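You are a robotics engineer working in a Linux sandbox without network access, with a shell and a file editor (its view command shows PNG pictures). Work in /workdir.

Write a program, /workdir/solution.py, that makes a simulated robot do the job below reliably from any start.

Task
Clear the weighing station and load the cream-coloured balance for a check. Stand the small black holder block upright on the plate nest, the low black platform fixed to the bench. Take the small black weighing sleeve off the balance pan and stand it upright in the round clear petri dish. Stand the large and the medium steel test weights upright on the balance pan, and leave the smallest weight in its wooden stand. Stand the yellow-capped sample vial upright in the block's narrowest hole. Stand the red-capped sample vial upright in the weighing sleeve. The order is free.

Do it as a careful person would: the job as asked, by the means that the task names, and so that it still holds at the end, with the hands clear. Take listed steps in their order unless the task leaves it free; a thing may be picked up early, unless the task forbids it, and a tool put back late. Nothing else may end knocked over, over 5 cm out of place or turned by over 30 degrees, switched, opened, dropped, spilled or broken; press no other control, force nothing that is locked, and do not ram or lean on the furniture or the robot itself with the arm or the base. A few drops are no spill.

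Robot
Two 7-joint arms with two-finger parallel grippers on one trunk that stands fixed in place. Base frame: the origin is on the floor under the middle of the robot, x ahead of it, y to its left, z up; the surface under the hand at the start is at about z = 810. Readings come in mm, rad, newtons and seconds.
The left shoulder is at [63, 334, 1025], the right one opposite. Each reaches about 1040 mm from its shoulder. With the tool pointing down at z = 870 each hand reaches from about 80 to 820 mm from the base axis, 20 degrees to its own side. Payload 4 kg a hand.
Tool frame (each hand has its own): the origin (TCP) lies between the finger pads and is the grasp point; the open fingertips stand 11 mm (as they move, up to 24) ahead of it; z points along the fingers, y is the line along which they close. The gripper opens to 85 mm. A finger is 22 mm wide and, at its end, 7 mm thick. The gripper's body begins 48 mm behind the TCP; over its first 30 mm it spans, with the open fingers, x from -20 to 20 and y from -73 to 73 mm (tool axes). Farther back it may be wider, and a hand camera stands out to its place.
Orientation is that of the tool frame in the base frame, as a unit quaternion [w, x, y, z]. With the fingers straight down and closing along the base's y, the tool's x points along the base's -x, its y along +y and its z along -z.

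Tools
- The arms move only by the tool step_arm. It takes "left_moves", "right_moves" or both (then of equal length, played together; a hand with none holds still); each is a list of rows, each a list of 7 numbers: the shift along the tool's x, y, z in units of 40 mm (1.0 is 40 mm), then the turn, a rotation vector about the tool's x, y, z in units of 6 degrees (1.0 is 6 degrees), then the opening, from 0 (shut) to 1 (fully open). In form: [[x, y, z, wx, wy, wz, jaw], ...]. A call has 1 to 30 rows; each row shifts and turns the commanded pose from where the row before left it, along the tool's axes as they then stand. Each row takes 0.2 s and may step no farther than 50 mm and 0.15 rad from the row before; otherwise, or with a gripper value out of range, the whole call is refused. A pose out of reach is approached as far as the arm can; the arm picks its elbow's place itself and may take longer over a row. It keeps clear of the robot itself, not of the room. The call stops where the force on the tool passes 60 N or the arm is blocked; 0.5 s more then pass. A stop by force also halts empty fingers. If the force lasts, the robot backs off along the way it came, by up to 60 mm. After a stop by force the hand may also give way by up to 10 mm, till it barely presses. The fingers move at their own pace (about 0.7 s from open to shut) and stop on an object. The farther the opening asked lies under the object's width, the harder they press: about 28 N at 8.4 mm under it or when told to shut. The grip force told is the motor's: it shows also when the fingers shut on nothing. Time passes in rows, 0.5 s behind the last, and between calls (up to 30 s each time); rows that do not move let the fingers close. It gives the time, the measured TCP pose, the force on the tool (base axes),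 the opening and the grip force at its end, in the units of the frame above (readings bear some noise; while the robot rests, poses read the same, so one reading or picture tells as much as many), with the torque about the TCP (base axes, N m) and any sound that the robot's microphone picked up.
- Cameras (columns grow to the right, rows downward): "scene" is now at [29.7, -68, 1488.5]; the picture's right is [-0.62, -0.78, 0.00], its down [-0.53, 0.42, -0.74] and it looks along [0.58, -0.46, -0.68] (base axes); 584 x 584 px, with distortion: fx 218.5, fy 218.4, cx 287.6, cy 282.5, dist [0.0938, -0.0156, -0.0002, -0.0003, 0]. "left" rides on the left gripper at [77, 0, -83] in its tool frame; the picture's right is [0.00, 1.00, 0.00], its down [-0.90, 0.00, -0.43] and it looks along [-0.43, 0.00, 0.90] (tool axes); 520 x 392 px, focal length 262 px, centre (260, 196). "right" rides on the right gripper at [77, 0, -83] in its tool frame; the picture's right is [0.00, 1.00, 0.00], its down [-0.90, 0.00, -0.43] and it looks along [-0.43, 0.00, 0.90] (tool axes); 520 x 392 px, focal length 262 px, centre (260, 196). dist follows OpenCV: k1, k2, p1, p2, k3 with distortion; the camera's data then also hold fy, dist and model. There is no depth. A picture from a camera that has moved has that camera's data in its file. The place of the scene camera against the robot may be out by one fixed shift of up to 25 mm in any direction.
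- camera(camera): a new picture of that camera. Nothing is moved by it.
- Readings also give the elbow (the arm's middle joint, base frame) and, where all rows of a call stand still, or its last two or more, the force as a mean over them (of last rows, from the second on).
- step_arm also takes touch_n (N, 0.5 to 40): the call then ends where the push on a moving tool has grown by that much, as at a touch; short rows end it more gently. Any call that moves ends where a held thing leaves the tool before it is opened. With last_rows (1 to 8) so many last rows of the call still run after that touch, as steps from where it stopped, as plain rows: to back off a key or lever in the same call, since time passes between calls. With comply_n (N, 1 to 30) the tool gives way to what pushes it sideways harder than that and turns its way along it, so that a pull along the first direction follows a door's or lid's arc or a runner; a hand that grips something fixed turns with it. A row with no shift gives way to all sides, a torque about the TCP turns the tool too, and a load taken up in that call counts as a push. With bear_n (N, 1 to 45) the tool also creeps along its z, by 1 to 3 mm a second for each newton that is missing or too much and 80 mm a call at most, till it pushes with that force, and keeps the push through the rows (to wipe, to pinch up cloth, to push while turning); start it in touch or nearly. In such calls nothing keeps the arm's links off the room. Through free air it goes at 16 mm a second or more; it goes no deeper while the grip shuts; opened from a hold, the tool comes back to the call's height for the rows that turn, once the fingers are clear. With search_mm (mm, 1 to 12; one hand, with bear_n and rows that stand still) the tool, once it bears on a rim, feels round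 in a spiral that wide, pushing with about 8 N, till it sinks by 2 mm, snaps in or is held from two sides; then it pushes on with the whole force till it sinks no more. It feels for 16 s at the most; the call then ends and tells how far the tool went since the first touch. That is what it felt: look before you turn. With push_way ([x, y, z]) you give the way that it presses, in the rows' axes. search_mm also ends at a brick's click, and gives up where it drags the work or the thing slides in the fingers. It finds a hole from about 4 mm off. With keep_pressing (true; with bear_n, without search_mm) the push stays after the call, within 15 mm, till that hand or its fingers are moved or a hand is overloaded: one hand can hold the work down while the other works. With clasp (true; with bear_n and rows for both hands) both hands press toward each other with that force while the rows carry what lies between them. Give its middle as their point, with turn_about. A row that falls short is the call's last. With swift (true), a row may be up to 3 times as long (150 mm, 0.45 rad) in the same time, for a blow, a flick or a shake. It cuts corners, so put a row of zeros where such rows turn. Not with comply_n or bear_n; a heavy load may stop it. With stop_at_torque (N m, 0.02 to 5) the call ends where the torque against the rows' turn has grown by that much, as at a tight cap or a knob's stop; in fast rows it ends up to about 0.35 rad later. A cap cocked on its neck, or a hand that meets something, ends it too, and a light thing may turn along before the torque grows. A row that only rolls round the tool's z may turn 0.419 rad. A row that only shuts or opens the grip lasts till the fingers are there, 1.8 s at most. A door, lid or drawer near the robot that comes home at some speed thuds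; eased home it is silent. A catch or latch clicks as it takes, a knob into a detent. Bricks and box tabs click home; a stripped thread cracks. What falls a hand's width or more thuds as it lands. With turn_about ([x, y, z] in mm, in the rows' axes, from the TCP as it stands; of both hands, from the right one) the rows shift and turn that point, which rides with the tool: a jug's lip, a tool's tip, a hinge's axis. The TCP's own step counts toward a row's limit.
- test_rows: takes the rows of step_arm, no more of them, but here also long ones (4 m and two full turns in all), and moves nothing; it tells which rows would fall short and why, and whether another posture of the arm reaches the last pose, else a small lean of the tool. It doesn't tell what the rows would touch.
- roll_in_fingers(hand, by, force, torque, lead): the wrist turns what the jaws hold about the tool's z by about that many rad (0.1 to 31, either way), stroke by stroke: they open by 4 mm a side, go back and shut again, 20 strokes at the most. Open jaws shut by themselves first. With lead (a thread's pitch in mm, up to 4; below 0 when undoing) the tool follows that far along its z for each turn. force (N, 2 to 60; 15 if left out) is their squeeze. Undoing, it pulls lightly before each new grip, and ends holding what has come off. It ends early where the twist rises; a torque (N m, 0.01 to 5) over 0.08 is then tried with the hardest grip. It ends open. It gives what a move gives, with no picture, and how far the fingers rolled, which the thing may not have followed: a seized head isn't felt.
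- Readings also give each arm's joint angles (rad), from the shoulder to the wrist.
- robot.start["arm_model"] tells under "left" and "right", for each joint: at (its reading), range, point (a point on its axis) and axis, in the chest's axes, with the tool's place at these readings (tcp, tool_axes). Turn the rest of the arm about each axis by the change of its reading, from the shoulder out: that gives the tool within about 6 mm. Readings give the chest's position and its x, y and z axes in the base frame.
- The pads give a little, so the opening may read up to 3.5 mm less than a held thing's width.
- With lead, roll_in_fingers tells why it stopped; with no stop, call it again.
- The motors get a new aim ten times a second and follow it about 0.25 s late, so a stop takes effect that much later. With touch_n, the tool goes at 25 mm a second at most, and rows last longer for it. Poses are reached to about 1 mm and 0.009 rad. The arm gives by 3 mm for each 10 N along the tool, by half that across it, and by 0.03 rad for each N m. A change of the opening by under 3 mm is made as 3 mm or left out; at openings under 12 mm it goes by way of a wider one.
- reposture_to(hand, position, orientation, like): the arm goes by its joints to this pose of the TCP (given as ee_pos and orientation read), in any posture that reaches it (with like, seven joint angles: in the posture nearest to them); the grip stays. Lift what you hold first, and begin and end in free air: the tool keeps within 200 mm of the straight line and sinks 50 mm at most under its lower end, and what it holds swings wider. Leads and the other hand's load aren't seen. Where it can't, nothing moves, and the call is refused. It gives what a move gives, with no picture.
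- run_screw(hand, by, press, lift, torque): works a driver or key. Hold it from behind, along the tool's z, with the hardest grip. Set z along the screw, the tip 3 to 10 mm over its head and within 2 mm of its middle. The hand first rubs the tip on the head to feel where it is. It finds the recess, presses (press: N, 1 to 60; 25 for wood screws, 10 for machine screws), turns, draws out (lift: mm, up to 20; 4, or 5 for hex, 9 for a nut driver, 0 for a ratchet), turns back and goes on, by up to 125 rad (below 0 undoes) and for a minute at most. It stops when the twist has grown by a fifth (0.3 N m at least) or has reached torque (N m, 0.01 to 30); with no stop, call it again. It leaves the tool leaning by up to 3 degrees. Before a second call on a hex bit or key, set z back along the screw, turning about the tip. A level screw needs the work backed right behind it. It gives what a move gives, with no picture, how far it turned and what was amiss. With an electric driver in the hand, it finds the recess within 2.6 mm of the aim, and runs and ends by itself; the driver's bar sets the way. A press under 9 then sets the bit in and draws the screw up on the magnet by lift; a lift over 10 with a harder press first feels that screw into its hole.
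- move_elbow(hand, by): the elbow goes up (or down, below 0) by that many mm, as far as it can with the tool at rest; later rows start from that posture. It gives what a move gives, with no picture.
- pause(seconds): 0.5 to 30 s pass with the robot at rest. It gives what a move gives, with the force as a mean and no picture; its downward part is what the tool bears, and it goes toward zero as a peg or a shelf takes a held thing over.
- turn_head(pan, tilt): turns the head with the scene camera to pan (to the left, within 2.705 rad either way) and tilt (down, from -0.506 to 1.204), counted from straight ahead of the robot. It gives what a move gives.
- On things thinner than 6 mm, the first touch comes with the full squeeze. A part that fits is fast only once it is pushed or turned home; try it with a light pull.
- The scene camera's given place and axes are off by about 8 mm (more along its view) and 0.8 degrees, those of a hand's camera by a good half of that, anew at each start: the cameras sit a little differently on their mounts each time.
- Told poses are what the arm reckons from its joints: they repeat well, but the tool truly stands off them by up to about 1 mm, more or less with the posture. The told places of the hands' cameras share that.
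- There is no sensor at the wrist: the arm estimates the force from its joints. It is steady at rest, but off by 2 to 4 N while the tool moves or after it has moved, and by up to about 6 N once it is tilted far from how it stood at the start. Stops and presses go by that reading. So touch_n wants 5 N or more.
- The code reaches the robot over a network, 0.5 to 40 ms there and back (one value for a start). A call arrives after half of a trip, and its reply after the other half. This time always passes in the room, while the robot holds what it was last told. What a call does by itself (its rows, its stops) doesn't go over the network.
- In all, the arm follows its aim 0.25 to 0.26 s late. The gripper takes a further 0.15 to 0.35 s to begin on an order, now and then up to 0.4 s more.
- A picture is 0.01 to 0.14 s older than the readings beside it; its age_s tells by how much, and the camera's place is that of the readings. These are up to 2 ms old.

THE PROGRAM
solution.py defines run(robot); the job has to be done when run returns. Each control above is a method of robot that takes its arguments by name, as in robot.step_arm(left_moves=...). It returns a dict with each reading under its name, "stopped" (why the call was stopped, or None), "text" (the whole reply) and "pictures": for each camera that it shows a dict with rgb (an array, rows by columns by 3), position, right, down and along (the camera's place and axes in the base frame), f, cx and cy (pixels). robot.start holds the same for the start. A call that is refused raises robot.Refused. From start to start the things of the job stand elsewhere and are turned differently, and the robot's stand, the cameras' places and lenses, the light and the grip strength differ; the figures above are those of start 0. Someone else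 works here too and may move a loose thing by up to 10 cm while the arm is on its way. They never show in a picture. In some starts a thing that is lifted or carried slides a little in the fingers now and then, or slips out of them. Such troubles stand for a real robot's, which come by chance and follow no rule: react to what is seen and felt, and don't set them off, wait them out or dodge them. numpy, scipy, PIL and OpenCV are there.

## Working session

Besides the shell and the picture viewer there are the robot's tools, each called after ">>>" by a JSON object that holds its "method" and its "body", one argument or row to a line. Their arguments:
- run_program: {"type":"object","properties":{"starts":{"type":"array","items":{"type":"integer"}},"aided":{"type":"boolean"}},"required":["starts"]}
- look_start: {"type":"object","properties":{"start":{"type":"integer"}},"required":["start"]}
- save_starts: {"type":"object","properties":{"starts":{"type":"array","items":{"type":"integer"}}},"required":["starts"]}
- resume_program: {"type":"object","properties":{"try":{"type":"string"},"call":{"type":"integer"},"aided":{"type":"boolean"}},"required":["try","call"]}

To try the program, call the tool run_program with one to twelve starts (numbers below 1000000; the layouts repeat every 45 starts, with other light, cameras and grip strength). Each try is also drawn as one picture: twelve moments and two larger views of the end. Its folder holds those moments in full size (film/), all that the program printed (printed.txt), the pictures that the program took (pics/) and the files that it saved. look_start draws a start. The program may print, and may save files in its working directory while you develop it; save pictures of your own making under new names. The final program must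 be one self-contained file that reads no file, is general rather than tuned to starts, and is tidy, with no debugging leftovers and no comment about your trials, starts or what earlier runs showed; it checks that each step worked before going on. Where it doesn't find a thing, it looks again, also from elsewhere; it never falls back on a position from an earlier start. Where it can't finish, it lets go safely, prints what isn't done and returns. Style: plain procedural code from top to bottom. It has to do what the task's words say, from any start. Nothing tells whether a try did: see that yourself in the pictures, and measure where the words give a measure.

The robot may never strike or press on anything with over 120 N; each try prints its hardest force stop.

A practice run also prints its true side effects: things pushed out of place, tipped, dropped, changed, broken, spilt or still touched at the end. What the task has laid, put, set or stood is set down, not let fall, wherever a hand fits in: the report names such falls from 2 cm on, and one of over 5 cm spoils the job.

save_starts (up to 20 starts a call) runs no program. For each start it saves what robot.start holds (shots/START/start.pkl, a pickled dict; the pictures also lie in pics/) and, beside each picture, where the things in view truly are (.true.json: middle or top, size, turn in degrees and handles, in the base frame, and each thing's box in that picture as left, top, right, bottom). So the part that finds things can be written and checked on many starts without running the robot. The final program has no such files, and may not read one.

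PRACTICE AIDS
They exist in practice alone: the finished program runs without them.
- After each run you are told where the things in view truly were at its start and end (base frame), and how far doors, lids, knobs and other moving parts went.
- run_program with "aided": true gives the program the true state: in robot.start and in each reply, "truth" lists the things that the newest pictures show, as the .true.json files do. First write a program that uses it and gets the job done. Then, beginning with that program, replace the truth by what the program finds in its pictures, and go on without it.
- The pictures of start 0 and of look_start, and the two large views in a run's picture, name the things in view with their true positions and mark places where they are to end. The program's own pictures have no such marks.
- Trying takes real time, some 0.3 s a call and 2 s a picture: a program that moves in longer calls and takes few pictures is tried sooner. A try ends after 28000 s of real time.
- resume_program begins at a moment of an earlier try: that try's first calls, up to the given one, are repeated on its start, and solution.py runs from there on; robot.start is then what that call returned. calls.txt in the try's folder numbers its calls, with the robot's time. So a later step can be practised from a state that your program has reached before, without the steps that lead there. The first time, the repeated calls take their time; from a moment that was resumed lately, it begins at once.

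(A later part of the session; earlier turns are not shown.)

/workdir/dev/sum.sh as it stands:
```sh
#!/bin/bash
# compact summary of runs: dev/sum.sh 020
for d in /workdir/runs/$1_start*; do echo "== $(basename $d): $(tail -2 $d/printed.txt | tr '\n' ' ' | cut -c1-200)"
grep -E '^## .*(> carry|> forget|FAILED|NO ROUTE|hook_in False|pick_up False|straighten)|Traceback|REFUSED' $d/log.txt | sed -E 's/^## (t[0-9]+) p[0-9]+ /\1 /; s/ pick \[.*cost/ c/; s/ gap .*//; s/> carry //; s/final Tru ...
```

```bash
cd /workdir; ls src dev; wc -l src/*; dev/sum.sh 043 | head -150
```

```text
dev:
aid.py
ba.py
base.py
bias.py
build.sh
cab.py
crops.py
data.py
dish2.py
dishtest.py
endcheck.py
exp_base.py
exp_drop.py
exp_hook.py
exp_ins.py
exp_lay.py
exp_peck.py
exp_swap.py
exp_sway.py
explore.py
fin.py
final_1.py
final_2.py
fing.py
fix.py
forces.py
geo.py
geofit.py
layouts.py
lb.py
lb2.py
leval.py
lg
llearn.py
llearn2.py
lneg.py
lscenes.pkl
lscenes.py
lset.pkl
lset.py
lstand.py
lt
lw.pkl
lw.py
lw2.py
lyblock.py
lying.py
lyrect.py
lytest.py
mc.py
mem.py
mont.py
off.py
offplan.py
post.py
poststat.py
rect.py
rival.py
s2_1_0.pkl
s2_1_1.pkl
s2_1_2.pkl
s2_1_3.pkl
s2_1_4.pkl
s2_1_5.pkl
s2_1_6.pkl
s2_2_0.pkl
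s2_2_1.pkl
s2_2_2.pkl
s2_2_3.pkl
s2_2_4.pkl
s2_2_5.pkl
s2_2_6.pkl
sel16.pkl
show.py
src_027
src_030
sub.py
sum.sh
trials.sh
wrap.py
wset.py
wtest.py
wtest2.py
wtest3.py

src:
10_head.py
20_room.py
30_plan.py
40_move.py
50_look.py
60_see.py
70_find.py
80_search.py
90_job.py
  127 src/10_head.py
  187 src/20_room.py
  254 src/30_plan.py
  151 src/40_move.py
   69 src/50_look.py
  103 src/60_see.py
  225 src/70_find.py
  227 src/80_search.py
  240 src/90_job.py
 1583 total
== 043_start45003: Everything is in its place. sim 1134 s, cpu 153 s, 98 pictures, tries 0241341 
t213 sleeve left c 1.45 ;t261 large weight left c 0.18 ;t285 > forget DROPPED large weight [-51.3,211.9,877.0];t286 TRAVEL FAILED left [684.2,315.0,929.6,39.1,38.0] [592.8;t332 large weight right c 4.22 ASIDE;t381 medium weight left c 0.68 ;t427 > forget DROPPED medium weight [154.4,395.5,920.5];t428 TRAVEL FAILED left [684.2,321.1,929.0,-10.9,30.0] [612.;t448 medium weight left c 12.26 ASIDE;t489 > forget medium weight;t512 medium weight left c 4.24 ASIDE;t559 red vial left c 1.31 ;t593 > forget DROPPED red vial [275.6,218.1,877.1];t594 TRAVEL FAILED left [892.7,121.5,911.0,-14.1,54.0] [819.;t614 red vial left c 10.34 ASIDE;t653 > forget red vial;t679 red vial left c 4.71 ASIDE;t735 block left c 3.64 ASIDE;t779 block right c 0.30 ;t841 yellow vial right c 1.05 ;t892 large weight left c 0.16 ;t953 medium weight left c 0.28 ;t999 red vial left c 0.92 ;
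== 043_start45007: Everything is in its place. sim 853 s, cpu 117 s, 76 pictures, tries 0231122 
t163 sleeve left c 0.57 ;t185 > forget DROPPED sleeve [266.2,386.4,897.4];t186 TRAVEL FAILED left [838.2,50.5,873.6,-19.8,46.0] [766.4;t208 sleeve left c 0.55 ;t250 medium weight left c 0.22 ;t275 > forget DROPPED medium weight [-91.1,256.2,896.7];t277 TRAVEL FAILED left [739.8,332.0,928.4,-9.9,30.0] [608.9;t319 red vial left c 1.44 ;t363 > forget DROPPED red vial [104.7,260.3,876.9];t364 TRAVEL FAILED left [840.1,51.6,912.6,-19.6,46.0] [738.9;t393 red vial left c 4.62 ASIDE;t445 large weight left c 1.56 ;t498 medium weight left c 0.25 ;t545 block left c 3.69 ASIDE;t589 block right c 0.38 ;t652 yellow vial right c 0.56 ;t710 red vial left c 0.66 ;
== 043_start45019: Everything is in its place. sim 871 s, cpu 131 s, 83 pictures, tries 0311141 
t175 block right c 0.06 ;t199 > forget DROPPED block [195.8,157.0,897.1];t200 TRAVEL FAILED right [396.1,-709.7,918.4,-48.5,22.0] [59;t270 block right c 4.30 ASIDE;t318 > forget block;t330 sleeve right c 0.10 ;t382 large weight left c 1.12 ;t431 > forget DROPPED large weight [312.5,472.9,896.0];t436 > straighten_arm left;t455 medium weight right c 2.36 ;t493 > forget DROPPED medium weight [-19.9,425.3,843.5];t494 TRAVEL FAILED right [676.9,-265.7,929.1,-123.8,-22.0] [;t522 medium weight right c 13.01 ASIDE;t568 > forget medium weight;t596 medium weight right c 3.98 ASIDE;t639 red vial right c 2.51 ;t698 block right c 0.04 ;t739 yellow vial right c 0.58 ;t789 medium weight right c 0.21 ;
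== 043_start45028: Not done: large weight is not in its place. sim 1886 s, cpu 321 s, 236 pictures, tries 0431112 
t13 > straighten_arm left;t184 block right c 0.22 ;t219 TRAVEL FAILED right [815.6,-194.8,917.6,50.5,38.0] [810;t232 sleeve left c 1.30 ;t280 > forget DROPPED sleeve [309.4,249.8,878.2];t281 TRAVEL FAILED left [902.7,174.5,872.0,-10.5,54.0] [854.;t302 medium weight left c 0.32 ;t351 large weight left c 0.19 ;t375 > forget DROPPED large weight [-135.0,526.9,896.2];t376 TRAVEL FAILED left [681.2,342.2,929.6,-8.9,10.0] [351.5;t768 > straighten_arm right;t1104 > straighten_arm right;t1315 block right c 0.37 ;t1349 TRAVEL FAILED right [815.8,-194.4,918.3,50.5,38.0] [87;t1364 sleeve left c 0.98 ;t1430 red vial left c 1.10 ;t1457 > forget DROPPED red vial [-36.0,203.7,897.0];t1458 TRAVEL FAILED left [903.0,174.4,911.0,-10.5,54.0] [652;t1496 red vial right c 5.15 ASIDE;t1543 block right c 0.35 ;t1570 TRAVEL FAILED right [815.0,-195.5,916.0,50.5,46.0] [90;t1582 red vial left c 0.91 ;t1666 block right c 1.54 ;t1735 yellow vial right c 1.18 ;t1866 > straighten_arm right;
== 043_start45035: Everything is in its place. sim 1008 s, cpu 132 s, 93 pictures, tries 0111162 
t197 sleeve right c 0.15 ;t233 > forget DROPPED sleeve [291.4,426.1,882.0];t235 TRAVEL FAILED right [776.6,-39.3,874.7,22.1,38.0] [650.;t273 block right c 1.24 ;t317 > forget DROPPED block [-0.0,-0.8,866.9];t318 TRAVEL FAILED right [748.0,-269.7,915.7,75.8,54.0] [747;t324 > straighten_arm right;t338 yellow vial right c 1.34 ;t397 sleeve right c 0.13 ;t443 red vial right c 0.07 ;t498 large weight left c 0.80 ;t560 medium weight left c 0.32 ;t586 > forget DROPPED medium weight [-35.4,408.0,913.2];t587 TRAVEL FAILED left [606.8,270.5,928.3,-6.2,22.0] [436.6;t612 medium weight right c 0.64 ;t652 TRAVEL FAILED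 right [620.9,251.3,928.0,46.0,30.0] [514.;t675 medium weight left c 14.45 ASIDE;t719 < pick_up False 36.00;t719 > forget medium weight;t768 medium weight left c 20.64 ASIDE;t829 > forget medium weight;t853 medium weight left c 4.47 ASIDE;t900 medium weight left c 0.31 ;
== 043_start45037: Everything is in its place. sim 3165 s, cpu 565 s, 408 pictures, tries 0231721 
t221 sleeve right c 0.30 ;t263 large weight left c 0.43 ;t300 TRAVEL FAILED left [704.1,-235.7,930.1,-41.3,38.0] [422;t337 large weight left c 7.06 ASIDE;t373 > straighten_arm left;t381 TRAVEL FAILED left [414.4,-412.2,911.6,-189.0,-46.0] [3;t381 < pick_up False 31.60;t381 > forget large weight;t423 large weight left c 8.25 ASIDE;t493 medium weight left c 0.58 ;t520 > forget DROPPED medium weight [-30.1,254.6,907.9];t521 TRAVEL FAILED left [704.9,-254.2,927.5,-52.3,46.0] [367;t553 > straighten_arm left;t1492 red vial right c 0.85 ;t1524 > forget DROPPED red vial [299.8,171.2,914.3];t1525 TRAVEL FAILED right [710.9,-546.5,914.4,-18.4,22.0] [6;t1574 > straighten_arm left;t1637 red vial right c 4.20 ASIDE;t1684 block right c 1.01 ;t1712 > forget DROPPED block [97.8,2.2,922.5];t1713 TRAVEL FAILED right [394.0,-710.0,918.2,-48.7,22.0] [4;t1722 block right c 0.10 ;t1764 yellow vial right c 0.55 ;t1816 red vial right c 0.05 ;t1869 large weight left c 0.77 ;t1906 TRAVEL FAILED left [704.1,-235.7,929.8,-41.3,38.0] [29;t1943 large weight right c 12.09 ASIDE;t1986 > forget large weight;t2006 large weight right c 4.04 ASIDE;t2052 large weight right c 0.18 ;t2093 medium weight right c 12.70 ;t2104 > forget medium weight;t2104 < pick_up False 26.80;t2104 > forget medium weight;t2497 > straighten_arm left;t2877 > straighten_arm left;
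== 043_start45038: Everything is in its place. sim 1042 s, cpu 141 s, 101 pictures, tries 0141432 
t201 > straighten_arm right;t228 block left c 0.03 ;t269 sleeve left c 0.51 ;t291 TRAVEL FAILED left [793.0,509.7,874.7,2.8,38.0] [544.1,;t310 yellow vial left c 0.54 ;t362 medium weight left c 1.02 ;t390 > forget DROPPED medium weight [0.1,273.2,897.3];t391 TRAVEL FAILED left [296.2,709.6,928.1,138.9,30.0] [483.;t414 medium weight left c 5.24 ASIDE;t465 large weight left c 1.37 ;t489 > forget DROPPED large weight [-121.8,438.8,887.0];t491 TRAVEL FAILED left [314.9,710.3,929.6,-43.3,-22.0] [327;t530 large weight right c 11.03 ASIDE;t570 > forget large weight;t590 large weight right c 5.65 ASIDE;t638 sleeve left c 0.29 ;t697 red vial left c 1.93 ;t727 > forget DROPPED red vial [112.2,155.0,890.8];t728 TRAVEL FAILED left [805.8,501.1,914.3,12.9,30.0] [603.9;t745 red vial left c 10.63 ASIDE;t785 > forget red vial;t803 red vial left c 3.83 ASIDE;t850 medium weight left c 0.74 ;t897 red vial left c 0.07 ;t955 large weight left c 0.11 ;
== 043_start45040: Everything is in its place. sim 876 s, cpu 121 s, 80 pictures, tries 0213141 
t154 block right c 0.09 ;t192 > forget DROPPED block [154.9,206.0,889.8];t194 TRAVEL FAILED right [782.1,-229.0,918.5,48.3,30.0] [744;t203 sleeve left c 0.65 ;t273 large weight left c 0.24 ;t312 red vial left c 0.30 ;t370 medium weight left c 0.34 ;t384 > forget medium weight;t384 < pick_up False 32.00;t384 > forget medium weight;t405 block right c 0.06 ;t463 yellow vial right c 0.57 ;t482 > forget DROPPED yellow vial [-83.5,43.1,850.5];t483 TRAVEL FAILED right [746.1,-232.3,977.3,8.1,30.0] [692.;t501 yellow vial right c 5.34 ASIDE;t547 medium weight left c 0.28 ;t596 > forget DROPPED medium weight [250.0,454.1,897.7];t597 TRAVEL FAILED left [643.3,306.2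,928.5,-2.3,22.0] [639.3;t618 medium weight right c 4.76 ASIDE;t689 yellow vial right c 0.50 ;t751 medium weight left c 0.21 ;
== 043_start45043: Everything is in its place. sim 9527 s, cpu 1834 s, 1397 pictures, tries 0241181 
t204 sleeve right c 0.04 ;t248 block right c 0.04 ;t273 > forget DROPPED block [204.2,132.8,897.2];t274 TRAVEL FAILED right [394.8,-711.3,918.3,-48.7,22.0] [59;t282 medium weight left c 0.67 ;t327 > forget DROPPED medium weight [182.8,368.2,903.7];t328 TRAVEL FAILED left [704.8,-236.7,927.5,-41.3,38.0] [578;t416 > straighten_arm left;t590 > straighten_arm left;t1152 > straighten_arm left;t1454 medium weight right c 18.62 ASIDE;t1483 < pick_up False 47.90;t1483 > forget medium weight;t1658 > straighten_arm right;t2616 large weight left c 0.92 ;t2683 red vial right c 1.41 ;t2728 > forget DROPPED red vial [159.9,358.8,923.1];t2730 TRAVEL FAILED right [579.2,-623.6,914.4,-29.5,22.0] [5;t2755 red vial right c 15.69 ASIDE;t2799 > forget red vial;t2819 red vial right c 4.03 ASIDE;t2870 block right c 0.04 ;t2909 yellow vial right c 0.55 ;t2960 red vial right c 0.07 ;t3017 medium weight right c 11.19 ;t3029 > forget medium weight;t3029 < pick_up False 28.60;t3029 > forget medium weight;t3447 > straighten_arm left;t4169 medium weight right c 14.27 ASIDE;t4191 < pick_up False 35.70;t4191 > forget medium weight;t4420 > straighten_arm left;t4536 > straighten_arm left;t4975 > straighten_arm left;t5252 medium weight right c 12.77 ;t5263 > forget medium weight;t5263 < pick_up False 26.50;t5263 > forget medium weight;t5742 > straighten_arm left;t6028 > straighten_arm left;t6310 medium weight right c 15.74 ;t6320 > forget medium weight;t6320 < pick_up False 26.90;t6320 > forget medium weight;t7332 medium weight right c 18.80 ;t7343 > forget medium weight;t7343 < pick_up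 False 26.90;t7343 > forget medium weight;t7571 > straighten_arm left;t8396 medium weight right c 14.80 ;t8410 > forget medium weight;t8410 < pick_up False 27.20;t8410 > forget medium weight;t8622 > straighten_arm left;t9198 > straighten_arm left;
== 043_start45044: Everything is in its place. sim 812 s, cpu 122 s, 80 pictures, tries 0213113 
t167 block right c 0.32 ;t212 > forget DROPPED block [-24.9,14.3,911.8];t213 TRAVEL FAILED right [781.1,-227.5,919.1,48.4,30.0] [753;t224 > forget large weight;t246 sleeve left c 0.91 ;t280 > forget DROPPED sleeve [315.4,341.3,880.0];t282 TRAVEL FAILED left [880.7,174.8,873.6,-10.7,46.0] [760.;t301 medium weight left c 0.30 ;t343 large weight left c 1.28 ;t388 block right c 0.90 ;t441 yellow vial right c 0.50 ;t461 > forget DROPPED yellow vial [-45.9,-95.1,848.7];t462 TRAVEL FAILED right [740.8,-220.0,977.3,9.2,30.0] [813.;t480 yellow vial right c 5.42 ASIDE;t528 yellow vial right c 0.50 ;t585 sleeve left c 8.72 ASIDE;t643 sleeve left c 0.81 ;t684 red vial left c 1.26 ;
```

```bash
cd /workdir; cat src/10_head.py src/70_find.py src/80_search.py
```

```text
"""Clear the weighing station and load the balance.

Lengths are in mm and angles in degrees. A pose is (x, y, z, heading, tilt) of the TCP in the base
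frame: the hand camera stands toward `heading`, and the fingers point out by `tilt` toward that
side. A sixth number, where there is one, leans the whole hand to its right.
The bench frame has its origin under the middle of the plate nest and x along the nest's long side.
A loose thing is known by the point `at` on the surface under its middle, by its `turn` and by
whether it is `lying` (for the block: on which side); the top of a lying thing points toward `turn`.

The program finds the station and the loose things with the hand cameras. It then carries one thing
at a time, looking again before each grip and after each release. What has moved or slipped out is
sought anew, and in the end everything is checked from two sides.
"""
import cv2
import numpy as np
from scipy.optimize import least_squares
from scipy.spatial.transform import Rotation

SIDE = {"left": 1, "right": -1}
UPPER_ARM, FOREARM, HAND_LENGTH = 420.8, 314.4, 309.5
OPEN = 85.2
HIGH = 1200.0

BENCH_Z, DISH_Z, NEST_Z, BALANCE_Z, PAN_Z = 810.0, 814.0, 839.0, 846.0, 868.0
PAN = np.array([295.5, 463.0])
NARROW_HOLE = np.array([-12.4, 13.3])

# The station's equipment in the bench frame: x from, x to, y from, y to, bottom, top.
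FIXTURES = np.array([
    [-162, 700, -700, 582, 0, BENCH_Z],  # bench and side table
    [-700, -150, -700, 158, 0, BENCH_Z],
    [-64, -19, 436, 476, 0, 821],  # shaker: four feet, rail, body, rack, vials
    [111, 149, 436, 476, 0, 821],
    [-64, -19, 520, 562, 0, 821],
    [111, 149, 520, 562, 0, 821],
    [-43, 131, 451, 461, 0, 821],
    [-43, 131, 459, 542, 0, 905],
    [-27, 101, 449, 537, 898, 930],
    [-21, 95, 455, 531, 898, 951],
    [197, 222, 392, 530, 0, 860],  # balance: front bar, base, pan, tower, display, lugs
    [224, 366, 395, 531, 0, BALANCE_Z],
    [255.5, 335.5, 431, 495, 0, PAN_Z],
    [362, 530, 392, 535, 0, 1040],
    [385, 530, 388, 538, 0, 1105],
    [378, 402, 372, 555, 0, 872],
    [-64, 64, -43, 43, 0, NEST_Z],  # nest and its corner tabs
    [-70, -55, -47, -33, 0, 845],
    [-70, -55, 33, 47, 0, 845],
    [55, 70, -47, -33, 0, 845],
    [55, 70, 33, 47, 0, 845],
    [-27, 7, 81, 153, 0, 935],  # clamp, its jaws and vial, and the vial's cap on the bench
    [-22, 2, 87, 147, 0, 948],
    [-20, 0, 96, 138, 0, 960],
    [-18, -2, 109, 125, 0, 986],
    [-69, -54, 270, 285, 0, 820],
    [425, 540, -75, 25, 0, 1090],  # plate hotel
    [225, 700, 660, 810, 0, 970],  # barrier posts and belt
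    [-620, -268, -132, 68, 0, 900],  # control box and its lugs
    [-272, -252, -112, 30, 0, 815],
    [-51, 80, -288, -199, 0, 826],  # well plates and tube rack
    [-392, -274, -280, -196, 0, 826],
    [-213, -85, -278, -188, 0, 862],
], float)

# The clamp's hoses, the shaker's two leads and the balance's cord: a radius and points along them.
CABLES = [
    (7, [(-18, 155, 850), (-16, 190, 852), (0, 215, 853), (25, 232, 853), (80, 252, 832), (95, 272, 820), (105, 283, 815)]),
    (7, [(-18, 155, 830), (-17, 190, 830), (-4, 210, 824), (20, 230, 816), (42, 251, 813), (85, 275, 813)]),
    (5, [(104, 283, 815), (100, 300, 821), (99, 335, 822), (107, 360, 829), (117, 380, 840), (141, 420, 871), (149, 440, 879),
         (150, 455, 880), (143, 464, 879), (131, 466, 878)]),
    (3.5, [(96, 340, 820), (103, 380, 825), (110, 400, 830), (130, 440, 853), (140, 457, 863), (140, 474, 868), (131, 476, 868)]),
    (10, [(445, 369, 815), (475, 374, 945), (505, 380, 1075)]),
]

# Radius and height of each loose thing, its width in the fingers, and how far over its foot they
# end: as a rule, and where room is short.
SHAPES = {
    "dish": dict(radius=44.0, height=14.0),
    "block": dict(radius=33.0, height=53.0, width=51.0, grips=(25.0, 36.0)),
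    "red vial": dict(radius=7.5, height=46.0, width=15.0, grips=(26.0, 17.0)),
    "yellow vial": dict(radius=7.5, height=46.0, width=15.0, grips=(31.0, 17.0)),
    "large weight": dict(radius=11.0, height=39.0, width=22.0, grips=(8.0, 15.0)),
    "medium weight": dict(radius=9.0, height=30.0, width=18.0, grips=(6.0, 12.0)),
    "sleeve": dict(radius=12.5, height=22.0, width=19.5, grips=(7.0, 12.0)),
}
BLOCK_HALF = np.array([23.0, 25.5])
NARROW, BROAD = 1, 2  # the sides that the block can lie on

# What each thing is to stand in, how far its floor lies over its foot, and how deep it is.
HOLDERS = {"sleeve": ("dish", 4.0, 0.0), "red vial": ("sleeve", 3.0, 17.0), "yellow vial": ("block", 25.0, 28.0)}

state = {}


def wrap(angle, period=360.0):
    return (angle + period / 2) % period - period / 2


def unit(vectors):
    return vectors / np.maximum(np.linalg.norm(vectors, axis=-1, keepdims=True), 1e-9)


def apart(first, second):
    """Level distance between points."""
    return np.linalg.norm(np.asarray(first)[..., :2] - np.asarray(second)[..., :2], axis=-1)


def turned(points, angle):
    """Points (x, y, ...) turned about the vertical."""
    points = np.array(points, float)
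    c, s = np.cos(np.radians(angle)), np.sin(np.radians(angle))
    points[..., :2] = points[..., :2] @ np.array([[c, s], [-s, c]])
    return points


def from_bench(points):
    points = turned(points, state["bench"][2])
    points[..., :2] += state["bench"][:2]
    return points


def to_bench(points):
    points = np.array(points, float)
    points[..., :2] -= state["bench"][:2]
    return turned(points, -state["bench"][2])


# ---------------------------------------------------------------- outlines and matching them to pictures

GREY, RED, YELLOW, GLEAM = 0, 1, 2, 3
DARKER, EITHER, LIGHTER, THIN, GLINT, PLAIN = -1, 0, 1, 2, 3, 4


def ring(radius, z, count, layer, inside, centre=(0, 0), arc=180, middle=0, facing=np.nan):
    """Outline rows: a point, its outward normal, the layer, the look of the inner side, a breadth, and the side that shows it."""
    angles = np.radians(middle + arc * ((np.arange(count) + 0.5) * 2 / count - 1))
    return [[centre[0] + radius * c, centre[1] + radius * s, z, c, s, 0, layer, inside, 0, facing]
            for c, s in zip(np.cos(angles), np.sin(angles))]


def edge(start, end, z, count, layer, inside, breadth=0.0, one_sided=False):
    """A straight outline with its inner side on the left."""
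    dx, dy = unit(np.subtract(end, start))
    facing = np.arctan2(-dx, dy) if one_sided else np.nan
    return [[*point, z, dy, -dx, 0, layer, inside, breadth, facing] for point in np.linspace(start, end, 2 * count + 1)[1::2]]


def box(x0, x1, y0, y1, *look):
    corners = [(x0, y0), (x1, y0), (x1, y1), (x0, y1), (x0, y0)]
    return [row for start, end in zip(corners, corners[1:]) for row in edge(start, end, *look)]


def flanks(radius, low, high, count, layer, inside):
    """The two sides of an upright cylinder that is seen from +x."""
    return [[0, side * radius, z, 0, side, 0, layer, inside, 0, 0] for z in np.linspace(low, high, count) for side in (-1, 1)]


def sides(radius, start, end, *look):
    """The two sides of a cylinder that lies along x and is seen from +z."""
    return edge((start, -radius), (end, -radius), 0, *look) + edge((end, radius), (start, radius), 0, *look)


def hoop(radius, x, outward, count, layer, inside, breadth=0.0, arc=(5, 40)):
    """Two near parts of a circle round that cylinder."""
    return [[x, side * radius * np.sin(angle), radius * np.cos(angle), outward, 0, 0, layer, inside, breadth, np.nan]
            for angle in np.radians(np.linspace(*arc, count)) for side in (-1, 1)]


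def vial_outline(colour):
    rows = ring(3.2, 46, 10, colour, DARKER) + ring(6.6, 46, 12, colour, LIGHTER, arc=100, middle=180) + ring(6.6, 40.4, 7, colour, LIGHTER, arc=75)
    return rows + (ring(3.2, 46, 6, GREY, LIGHTER) if colour == RED else ring(6.6, 46, 12, GREY, LIGHTER))


def weight_outline(radius, height):
    return (ring(0.88 * radius, 0.955 * height, 18, GREY, GLINT, arc=125, middle=180)
            + ring(0.88 * radius, 0.955 * height, 6, GREY, EITHER, arc=55) + ring(0.98 * radius, 0.71 * height, 8, GREY, GLINT, arc=80)
            + ring(radius, 0, 6, GREY, DARKER, arc=80, facing=0) + flanks(radius, 2, 0.5 * height, 4, GREY, DARKER))


def lying_vial_outline(colour):
    return (sides(6.6, 17, 22.5, 4, colour, LIGHTER) + hoop(6.6, 16.5, -1, 3, colour, LIGHTER) + hoop(6.6, 23, 1, 2, colour, LIGHTER)
            + sides(7.3, -19, 2, 5, GREY, LIGHTER) + hoop(7.5, -19, 1, 2, colour, LIGHTER))


def lying_weight_outline(radius, height):
    """Streaks along the polished body, and the edges of its foot, shoulder, neck and knob; in shares of radius and height."""
    body, neck, behind, crown, flank = (-0.5, 0.2), (0.26, 0.36), (-0.7, -0.55), (6, 22), (32, 55)
    along = [(0.15, body, GREY, EITHER, 0), (0.4, body, GLEAM, THIN, 3.5), (0.85, body, GREY, THIN, 1.8), (1, body, GREY, THIN, 1.8),
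             (1.15, body, GREY, THIN, 3.5), (0.2, neck, GREY, GLINT, 1.8), (0.5, behind, GREY, PLAIN, 1.8)]
    across = [(1, -0.54, GLEAM, EITHER, 0, crown), (1, -0.5, GLEAM, DARKER, 1.8, crown), (1, -0.5, GREY, EITHER, 0, flank),
              (1, -0.46, GREY, DARKER, 3.5, crown), (1, -0.2, GREY, PLAIN, 3.5, crown), (0.8, 0.26, GREY, GLINT, 1.8, flank),
              (0.45, 0.36, GLEAM, THIN, 1.8, flank), (0.8, 0.38, GLEAM, THIN, 1.8, crown), (0.8, 0.38, GREY, DARKER, 1.8, crown),
              (0.8, 0.42, GREY, THIN, 1.8, crown), (0.8, 0.5, GREY, LIGHTER, 1.8, crown)]
    return ([row for share, (start, end), *look in along for row in sides(share * radius, start * height, end * height, 2, *look)]
            + [row for share, x, *look in across for row in hoop(share * radius, x * height, 1, 2, *look)])


def block_outline(narrow_hole):
    """The top of the block, with the given look of its narrow hole."""
    return (ring(10.8, 51.0, 16, GREY, DARKER, (7.5, -7.2)) + ring(4.1, 51.0, 8, GREY, DARKER, (14.0, 14.8))
            + ring(4.1, 51.0, 8, GREY, DARKER, (-12.7, -13.4)) + narrow_hole + box(-22.8, 22.8, -25.3, 25.3, 52.0, 6, GREY, EITHER))


def lying_block_outline(half_width, top):
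    rim = (-26.3, 26.3, -half_width, half_width)
    return (box(*rim, top, 6, GREY, EITHER) + box(*rim, top, 4, GREY, LIGHTER, 0, True) + box(*rim, 0, 4, GREY, DARKER, 0, True)
            + box(-13, 13, -13, 13, top, 2, GREY, PLAIN, 9))


def block_end_outline(quarters):
    """The holes of a block that lies with its top toward +x, rolled by so many quarter turns."""
    rows = np.array(block_outline(ring(8.0, 51.0, 14, GREY, DARKER, NARROW_HOLE))[:46])
    rows[:, :3] = turned(rows[:, :3], 90 * quarters)[:, ::-1] * [1, 1, -1] + [-26.5, 0, BLOCK_HALF[quarters % 2]]
    rows[:, 3:6], rows[:, 9] = turned(rows[:, 3:6], 90 * quarters)[:, ::-1] * [1, 1, -1], 0
    return rows


OUTLINES = {name: np.array(rows, np.float32) for name, rows in {
    "block": block_outline(ring(8.0, 51.0, 14, GREY, DARKER, NARROW_HOLE)),
    "filled block": block_outline(ring(3.2, 71, 7, YELLOW, DARKER, NARROW_HOLE) + ring(6.6, 71, 12, YELLOW, LIGHTER, NARROW_HOLE)),
    "lying block": lying_block_outline(22.8, 50.5),
    "flat block": lying_block_outline(25.3, 45.5),
    **{f"block end {quarters}": block_end_outline(quarters) for quarters in range(4)},
    "sleeve": (ring(8.6, 21.2, 24, GREY, DARKER) + ring(12.3, 0.5, 12, GREY, EITHER, arc=110)
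               + flanks(9.75, 8, 18, 3, GREY, DARKER)),
    "filled sleeve": (ring(8.2, 22, 10, GREY, LIGHTER, arc=60) + ring(12.3, 0.5, 12, GREY, EITHER, arc=100)
                      + flanks(9.75, 6, 20, 5, GREY, DARKER)),
    "large weight": weight_outline(11, 39),
    "medium weight": weight_outline(9, 30),
    "yellow vial": vial_outline(YELLOW),
    "red vial": vial_outline(RED),
    "lying sleeve": (sides(9.75, -6.5, 11, 5, GREY, DARKER) + sides(12.3, -10.5, -8.5, 3, GREY, DARKER) + sides(5.5, -5, 9, 3, GREY, LIGHTER, 3)
                     + hoop(9.75, 11, 1, 3, GREY, EITHER, arc=(10, 65)) + hoop(12.3, -11, -1, 3, GREY, EITHER, arc=(10, 65))
                     + hoop(11.8, -8.2, 1, 3, GREY, DARKER, arc=(72, 88)) + hoop(9.75, 2, 1, 5, GREY, PLAIN, 4, (5, 60))),
    "lying large weight": lying_weight_outline(11, 39),
    "lying medium weight": lying_weight_outline(9, 30),
    "lying yellow vial": lying_vial_outline(YELLOW),
    "lying red vial": lying_vial_outline(RED),
    "dish": ring(43.4, 13.4, 32, GREY, THIN) + ring(44.0, 4.0, 16, GREY, THIN),
    "bench": (box(109, 214, -295, -190, BENCH_Z, 5, YELLOW, LIGHTER) + box(118, 205, -286, -199, BENCH_Z, 5, YELLOW, DARKER)
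              + box(255.5, 335.5, 431, 495, PAN_Z, 4, GREY, DARKER)
              + edge((226, 397), (360, 397), BALANCE_Z, 8, GREY, LIGHTER) + edge((360, 531), (226, 531), BALANCE_Z, 8, GREY, LIGHTER)
              + ring(6, NEST_Z, 6, GREY, LIGHTER, (14, 14)) + ring(6, NEST_Z, 6, GREY, LIGHTER, (-14, -14))),
}.items()}
ROUND = [name for name in OUTLINES if name != "bench" and "block" not in name and "lying" not in name]
AXIS_HEIGHT = {"lying " + name: min(shape["radius"], 11.3) for name, shape in SHAPES.items() if name not in ("block", "dish")}


def outline_axes(name, turns, rays):
    """The outline's axes at each place; that of a round thing is turned about its own axis to face the camera."""
    x = unit(rays * [1, 1, 0]) if name in ROUND else axes_of(turns, 0)[..., 0]
    z = unit(rays - x * (rays * x).sum(1, keepdims=True)) if name in AXIS_HEIGHT else 0 * x + [0, 0, 1]
    return np.stack([x, np.cross(z, x), z], -1)


def match(views, name, places, spread=0.0, masked=True):
    """How well the outline fits the pictures at each place (x, y, z, turn): about 0 for not at all, 1 at best."""
    outline = OUTLINES[name]
    layer, inside, breadth, facing = outline[:, 6:].T
    count, places = len(outline), places + [0, 0, AXIS_HEIGHT.get(name, 0), 0]
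    total, support = np.zeros(len(places)), np.zeros(len(places))
    for view in views:
        eye, axes = camera_of(view)
        tops = places[:, :3] + [0, 0, outline[:, 2].max()]
        depth = (tops - eye) @ axes[:, 2]
        rows = np.arange(len(places))
        if name != "bench":
            uv = pixels(view, eye, axes, tops)
            rows = rows[(depth > 60) & (abs(uv - view["centre"]) < view["centre"] + 10).all(1)]
            rows = rows[~hidden(eye, tops[rows])]
        else:
            depth = np.full(len(places), 1.15 * (eye[2] - BENCH_Z))
        if not len(rows):
            continue
        blur = np.clip(0.55 * spread * view["f"] / np.median(depth[rows]), 0.5, 4)
        layers = cv2.GaussianBlur(layers_of(view), (0, 0), blur)
        for chunk in np.array_split(rows, 1 + len(rows) // 1000):
            ray = eye - places[chunk, :3]
            own = outline_axes(name, places[chunk, 3], ray)
            basis = (axes.T @ own).astype(np.float32)
            middle = basis @ outline[:, :3].T - (ray @ axes)[:, :, None].astype(np.float32)
            reach = np.maximum(spread, 1.2 * depth[chunk] / view["f"]).astype(np.float32)
            outward = basis @ outline[:, 3:6].T * np.maximum(reach[:, None, None], breadth)
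            seen = np.concatenate([middle - outward, middle + outward, middle], 2)
            u, v = (np.float32(view["centre"][i]) + np.float32(view["f"]) * seen[:, i] / np.maximum(seen[:, 2], 1) for i in (0, 1))
            values = cv2.remap(layers, u, v, cv2.INTER_LINEAR)[:, np.arange(3 * count), np.tile(layer, 3).astype(int)]
            inner, outer, on = values[:, :count], values[:, count:2 * count], values[:, 2 * count:]
            step = np.select([inside == THIN, inside == GLINT, inside == EITHER, inside == PLAIN],
                             [3 * abs(on - (inner + outer) / 2) - abs(inner - outer) / 2, np.maximum(inner, on) - outer,
                              abs(inner - outer), 0.06 - abs(inner - on) - abs(outer - on)],
                             inside * (inner - outer))
            area = open_area(view) if masked else np.ones_like(open_area(view))
            free = cv2.remap(area, u[:, count:2 * count].copy(), v[:, count:2 * count].copy(), cv2.INTER_NEAREST)
            slant = (ray[:, None] @ own)[:, 0, :2] @ [np.cos(facing), np.sin(facing)] / abs(ray[:, 2:])
            shown = free * np.where(np.isnan(facing), 1, np.clip((slant - 0.1) / 0.25, 0, 1))
            total[chunk] += (shown * step / (abs(step) + 0.2)).sum(1) / count
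            support[chunk] += shown.sum(1) / count
    return total / (support + 0.25)


def climb(views, name, place, steps, masked=True):
    """Improve a place by trying its neighbours at ever smaller distances; `steps` are the first ones."""
    steps = np.array(steps, float)
    offsets = np.array(np.meshgrid(*[[-2, -1, 0, 1, 2] if step else [0] for step in steps])).reshape(4, -1).T
    while True:
        places = place + offsets * steps
        scores = match(views, name, places, 0.8 * steps[0], masked)
        place = places[scores.argmax()]
        if steps[0] < 0.15:
            return place, scores.max()
        steps /= 2


def best_near(views, name, place, reach, masked=True):
    """The best place within `reach` of the given one, and its score."""
    offsets = np.arange(-reach, reach + 0.1, 1.0)
    turns = [0] if name in ROUND else np.arange(-9, 10, 3.0)
    places = place + np.array(np.meshgrid(offsets, offsets, [0], turns)).reshape(4, -1).T
    best = places[match(views, name, places, 0.8, masked).argmax()]
    return climb(views, name, best, [0.5, 0.5, 0, 0 if name in ROUND else 1.5], masked)


def find_tape(views):
    """The middle and the turn of the square of yellow tape, from a plan of the bench top."""
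    x, y = np.meshgrid(np.arange(0, 1600, 3.0), np.arange(-1400, 1400, 3.0))
    floor = np.dstack([x, y, np.full_like(x, BENCH_Z)])
    total, support = 0, 0.3
    for view in views:
        uv = pixels(view, *camera_of(view), floor)
        yellow = cv2.morphologyEx(cv2.GaussianBlur(layers_of(view)[..., YELLOW], (0, 0), 0.8), cv2.MORPH_TOPHAT, np.ones((15, 15)))
        free = sample(open_area(view), uv)
        total, support = total + free * np.minimum(sample(yellow, uv), 0.35), support + free
    plan, best = (total / support).astype(np.float32), (-np.inf, None)
    cells = np.dstack(np.meshgrid(*[np.arange(-90, 91, 3.0)] * 2))
    for turn in np.arange(0, 90, 3.0):
        out = abs(abs(turned(cells, -turn)).max(-1) - 48)
        kernel = (out < 4) / (out < 4).sum() - (abs(out - 12) < 4) / (abs(out - 12) < 4).sum()
        _, score, _, (column, row) = cv2.minMaxLoc(cv2.filter2D(plan, -1, kernel))
        if score > best[0]:
            best = (score, np.array([x[row, column], y[row, column], turn]))
    return best[1]


def fit_bench(views):
    """The bench frame (x, y, turn) that fits the pictures best, and its score."""
    tape = find_tape(views)
    turns = (tape[2] + np.arange(0, 360, 90)[:, None] + np.arange(-5, 5.1, 0.4)).ravel()
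    places = np.array([[*(tape[:2] - turned([161.5, -242.5], turn)), 0, turn] for turn in turns])
    place, score = climb(views, "bench", places[match(views, "bench", places, 4).argmax()], [2.4, 2.4, 0, 0.3])
    return np.array([place[0], place[1], wrap(place[3])]), score


# ---------------------------------------------------------------- finding the loose things

# The least score at which an outline counts as seen.
LEAST = {"block": 0.25, "filled block": 0.25, "lying block": 0.17, "flat block": 0.17, "dish": 0.16,
         "large weight": 0.24, "medium weight": 0.24, "lying large weight": 0.255, "lying medium weight": 0.255,
         "sleeve": 0.34, "filled sleeve": 0.38, "lying sleeve": 0.27,
         "red vial": 0.2, "yellow vial": 0.18, "lying red vial": 0.33, "lying yellow vial": 0.33}
SURE, LIKELY = 1.35, 1.08
RIVAL = {"large weight": "medium weight", "medium weight": "large weight"}

# In the bench frame: the corners of the area searched, points that cover it, and places that are easily hidden.
WORK_AREA = np.array([[-255, -345], [530, 588]])
SURVEY = [(-70, 500), (-40, 330), (-70, 150), (-40, -60), (130, -130), (300, -80), (340, 110), (150, 100),
          (140, 290), (330, 290), (280, 470), (110, 540)]
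NOOKS = [(40, 565), (170, 500), (45, 435), (-80, 500), (30, 150), (-50, 120), (140, 380),
         (300, 560), (420, 330), (420, 60), (-190, 50)]


def middle_of(name, thing):
    return corners_of(name, thing).mean(0)


def outline_of(name, thing):
    if thing["lying"]:
        return "flat block" if thing["lying"] == BROAD else "lying " + name
    for vial, (holder, _, depth) in HOLDERS.items():
        inside = state["things"].get(vial)
        if holder == name and depth and inside and not inside["lying"] and apart(inside["at"], thing["at"]) < SHAPES[name]["radius"] - 4:
            return "filled " + name
    return name


def measure(name, thing, views, reach=7, masked=True):
    """How surely the views show the thing near this place (1 is just enough), and where exactly."""
    outline = outline_of(name, thing)
    place, score = best_near(views, outline, np.r_[thing["at"], thing["turn"]], reach, masked)
    return score / LEAST[outline], dict(thing, at=place[:3], turn=place[3])


def forget(name):
    if name in state["things"]:
        state["lost"][name] = state["things"].pop(name)["at"]


def swap_weights():
    """Give each weight the name of the other, for which it has been taken."""
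    for known in (state["things"], state["lost"]):
        known.update({RIVAL[name]: known.pop(name) for name in RIVAL if name in known})


def resting_spots(name, centre, radius, step):
    """A grid of points around the centre on which the thing could rest."""
    offsets = np.arange(-radius, radius + 0.1, step)
    spots = np.column_stack([a.ravel() for a in np.meshgrid(offsets, offsets)])
    spots = spots[apart(spots, [0, 0]) <= radius] + centre[:2]
    spots = surface_under(spots[((to_bench(spots) > WORK_AREA[0]) & (to_bench(spots) < WORK_AREA[1])).all(1)])
    for other, thing in state["things"].items():
        if "dish" not in (name, other) and other != name:
            spots = spots[apart(spots, thing["at"]) > 0.7 * (SHAPES[name]["radius"] + SHAPES[other]["radius"])]
    spots = spots[np.isfinite(spots[:, 2])]
    solids, room = (FIXED_SOLIDS[2:], 40) if name == "dish" else (FIXED_SOLIDS[:len(FIXTURES)], 5)
    return spots[distance_to(solids, spots + [0, 0, 14]) > room] if len(spots) else spots


def guesses(name, views, centre, radius, lying):
    """The few places around the centre where the thing's outline fits best."""
    outline = "lying " + name if lying else name
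    step, turns = (2.0 if name == "dish" else 3.0, np.zeros(1)) if outline in ROUND else (4.0, np.arange(0, 360, 15.0))
    spots = resting_spots(name, centre, radius, step)
    if outline not in OUTLINES or not len(spots):
        return []
    scores = np.array([match(views, outline, np.insert(spots, 3, turn, 1), 0.8 * step) for turn in turns])
    found = []
    for _ in range(10 if lying else 5):
        row, column = np.unravel_index(scores.argmax(), scores.shape)
        found.append(dict(at=spots[column], turn=turns[row], lying=lying))
        scores[np.ix_(abs(wrap(turns - turns[row])) < 40, apart(spots, spots[column]) < 15)] = -1
    return found


def judge(name, thing, views, reach):
    """As measure, but the thing may turn out to rest otherwise, and a weight is less sure where it looks more like something else."""
    sureness, thing = measure(name, thing, views, reach)
    others = []
    if name in RIVAL and not thing["lying"] and sureness < 2:
        others = guesses(name, views, thing["at"], 16, True)[:5]
    if name == "block" and thing["lying"] and sureness > 0.8:
        others = [dict(thing, lying=side, turn=thing["turn"] + turn) for side, turn in ((NARROW, 0), (NARROW, 90), (BROAD, 0))]
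    options = [(sureness, thing)] + [measure(name, other, views, 3) for other in others]
    sureness, thing = max(options, key=lambda option: option[0] + 0.5 * (option[1]["lying"] and option[0] > SURE))
    if name in RIVAL and sureness > 0.85:
        alike = ["red vial", "yellow vial"] + [RIVAL[name]] * (RIVAL[name] not in state["things"])
        sureness -= 2 * max(max(measure(other, thing, views, 5)[0] for other in alike) - sureness, 0)
    return sureness, thing


def track(name, views, test=measure):
    """Update a standing thing's place from the views, or count it as lost if they don't show it standing there."""
    sureness, thing = test(name, state["things"][name], views, 7)
    if sureness < 1 or thing["lying"]:
        forget(name)
        return False
    state["things"][name] = thing
    return True


def still_there(name, views):
    """Whether a thing is where it was, as far as the newest view can show; a standing one's place is updated."""
    thing = state["things"][name]
    if hidden(camera_of(views[-1])[0], middle_of(name, thing)):
        return True
    if thing["lying"]:
        return measure(name, thing, views[-1:], 3)[0] > 0.5
    return track(name, views[-1:]) and track(name, views)


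def top_of_lying_block(thing):
    """The block with its turn toward the side that shows its holes, or else toward one that can't be seen."""
    options = []
    for turn in thing["turn"] + np.arange(0, 360, 90):
        views = look_at(middle_of("block", thing), 190, side=turn)
        views = [view for view in views if unit(camera_of(view)[0] - thing["at"]) @ turned([1, 0, 0], turn) > 0.3]
        scores = [best_near(views, f"block end {quarters}", np.r_[thing["at"], turn], 2)[1] - 0.25 for quarters in range(4) if views]
        options.append((max(scores, default=0), turn))
    return dict(thing, turn=max(options)[1])


def accept(name, thing):
    state["things"][name] = top_of_lying_block(thing) if name == "block" and thing["lying"] else thing
    del state["lost"][name]


def identify(name, views, centre, radius, postures=(False, True)):
    """Seek a thing around the centre in the views, and take a closer look at what seems to be it."""
    things = state["things"]
    options = [thing for lying in postures for thing in guesses(name, views, centre, radius, lying)]
    if "vial" in name and HOLDERS[name][0] in things:
        options.append(dict(at=seat(name), turn=0.0, lying=False))
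    if name == "sleeve" and "red vial" in things:
        options.append(dict(things["red vial"], at=surface_under(things["red vial"]["at"][None])[0]))
    options = sorted((judge(name, thing, views, 3) for thing in options), key=lambda option: -option[0])
    doubts = state["doubts"].setdefault(name, [])
    fresh = [(first, thing) for first, thing in options if first > 1.5 or all(apart(thing["at"], old["at"]) > 10 for _, old in doubts)]
    for first, thing in [option for option in fresh if option[0] > 0.85][:2]:
        sureness, closer, enough = first, [], SURE if name == "dish" else 1.6
        for _ in range(2):
            if (1 < sureness < enough) if closer else (sureness < 2 or thing["lying"] or name in RIVAL):
                closer += look_at(middle_of(name, thing), 170, 2, closer)
                sureness, thing = judge(name, thing, closer or views, 7)
        if sureness > SURE:
            return accept(name, thing)
        if first > 1.5:  # it may have been moved just now
            state["lost"][name] = thing["at"]
        doubts.append((sureness, thing))


def missing():
    return [name for name in SHAPES if name in state["lost"]]


def search_around(point, names):
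    views = look_at(point, 260, 2)
    for name in names:
        identify(name, views, point, 150)
    return views


def survey():
    return [view for x, y in SURVEY for view in look_at(from_bench([x, y, BENCH_Z + 20]), 300)]


def identify_all(views, postures):
    for name in missing():
        identify(name, views, from_bench(WORK_AREA.mean(0)), 620, postures)


def find_lost():
    """Look for lost things where they were last, then all over the bench and into every nook; in the end take the likeliest."""
    sought, lost = [], state["lost"]
    while any(name not in sought and lost[name] is not None for name in missing()):
        name = next(name for name in missing() if name not in sought and lost[name] is not None)
        point = lost[name] + [0, 0, 15]
        neighbours = [other for other, thing in state["things"].items() if apart(thing["at"], point) < 140 and other not in sought]
        views = search_around(point, [name])
        for other in neighbours if views else []:
            track(other, views)
        sought.append(name)
    if missing():
        identify_all(survey(), (False, True))
    for x, y in NOOKS + SURVEY:
        if missing():
            search_around(from_bench([x, y, BENCH_Z + 20]), missing())
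    for name in missing():
        likely = [(sureness + 0.2 * (lost[name] is not None and apart(thing["at"], lost[name]) < 150), thing)
                  for sureness, thing in state["doubts"].get(name, []) if sureness > LIKELY]
        if likely:
            accept(name, max(likely, key=lambda doubt: doubt[0])[1])
    lost.clear()
    state["doubts"].clear()


def find_bench():
    """Find the station from above with one hand's camera, and with the other's if that fails."""
    views = []
    for hand in ("right", "left") if state["robot"].start["head pan, tilt"][0] < 0.3 else ("left", "right"):
        state["parked"][hand] = False
        for direction in (45, 5, -35):
            swing(hand, high_pose(hand, direction * SIDE[hand], 620, 40))
            views.append(look(hand))
        calibrate(hand)
        state["bench"], score = fit_bench(views)
        if score > 0.24:
            return True
        park(hand)
    return False


def find_everything():
    views = survey()
    for hand in SIDE:
        calibrate(hand)
    place, _ = climb(views, "bench", np.insert(state["bench"], 2, 0), [1.6, 1.6, 0, 0.2])
    state["bench"] = place[[0, 1, 3]]
    identify_all(views, (False,))
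    find_lost()
```

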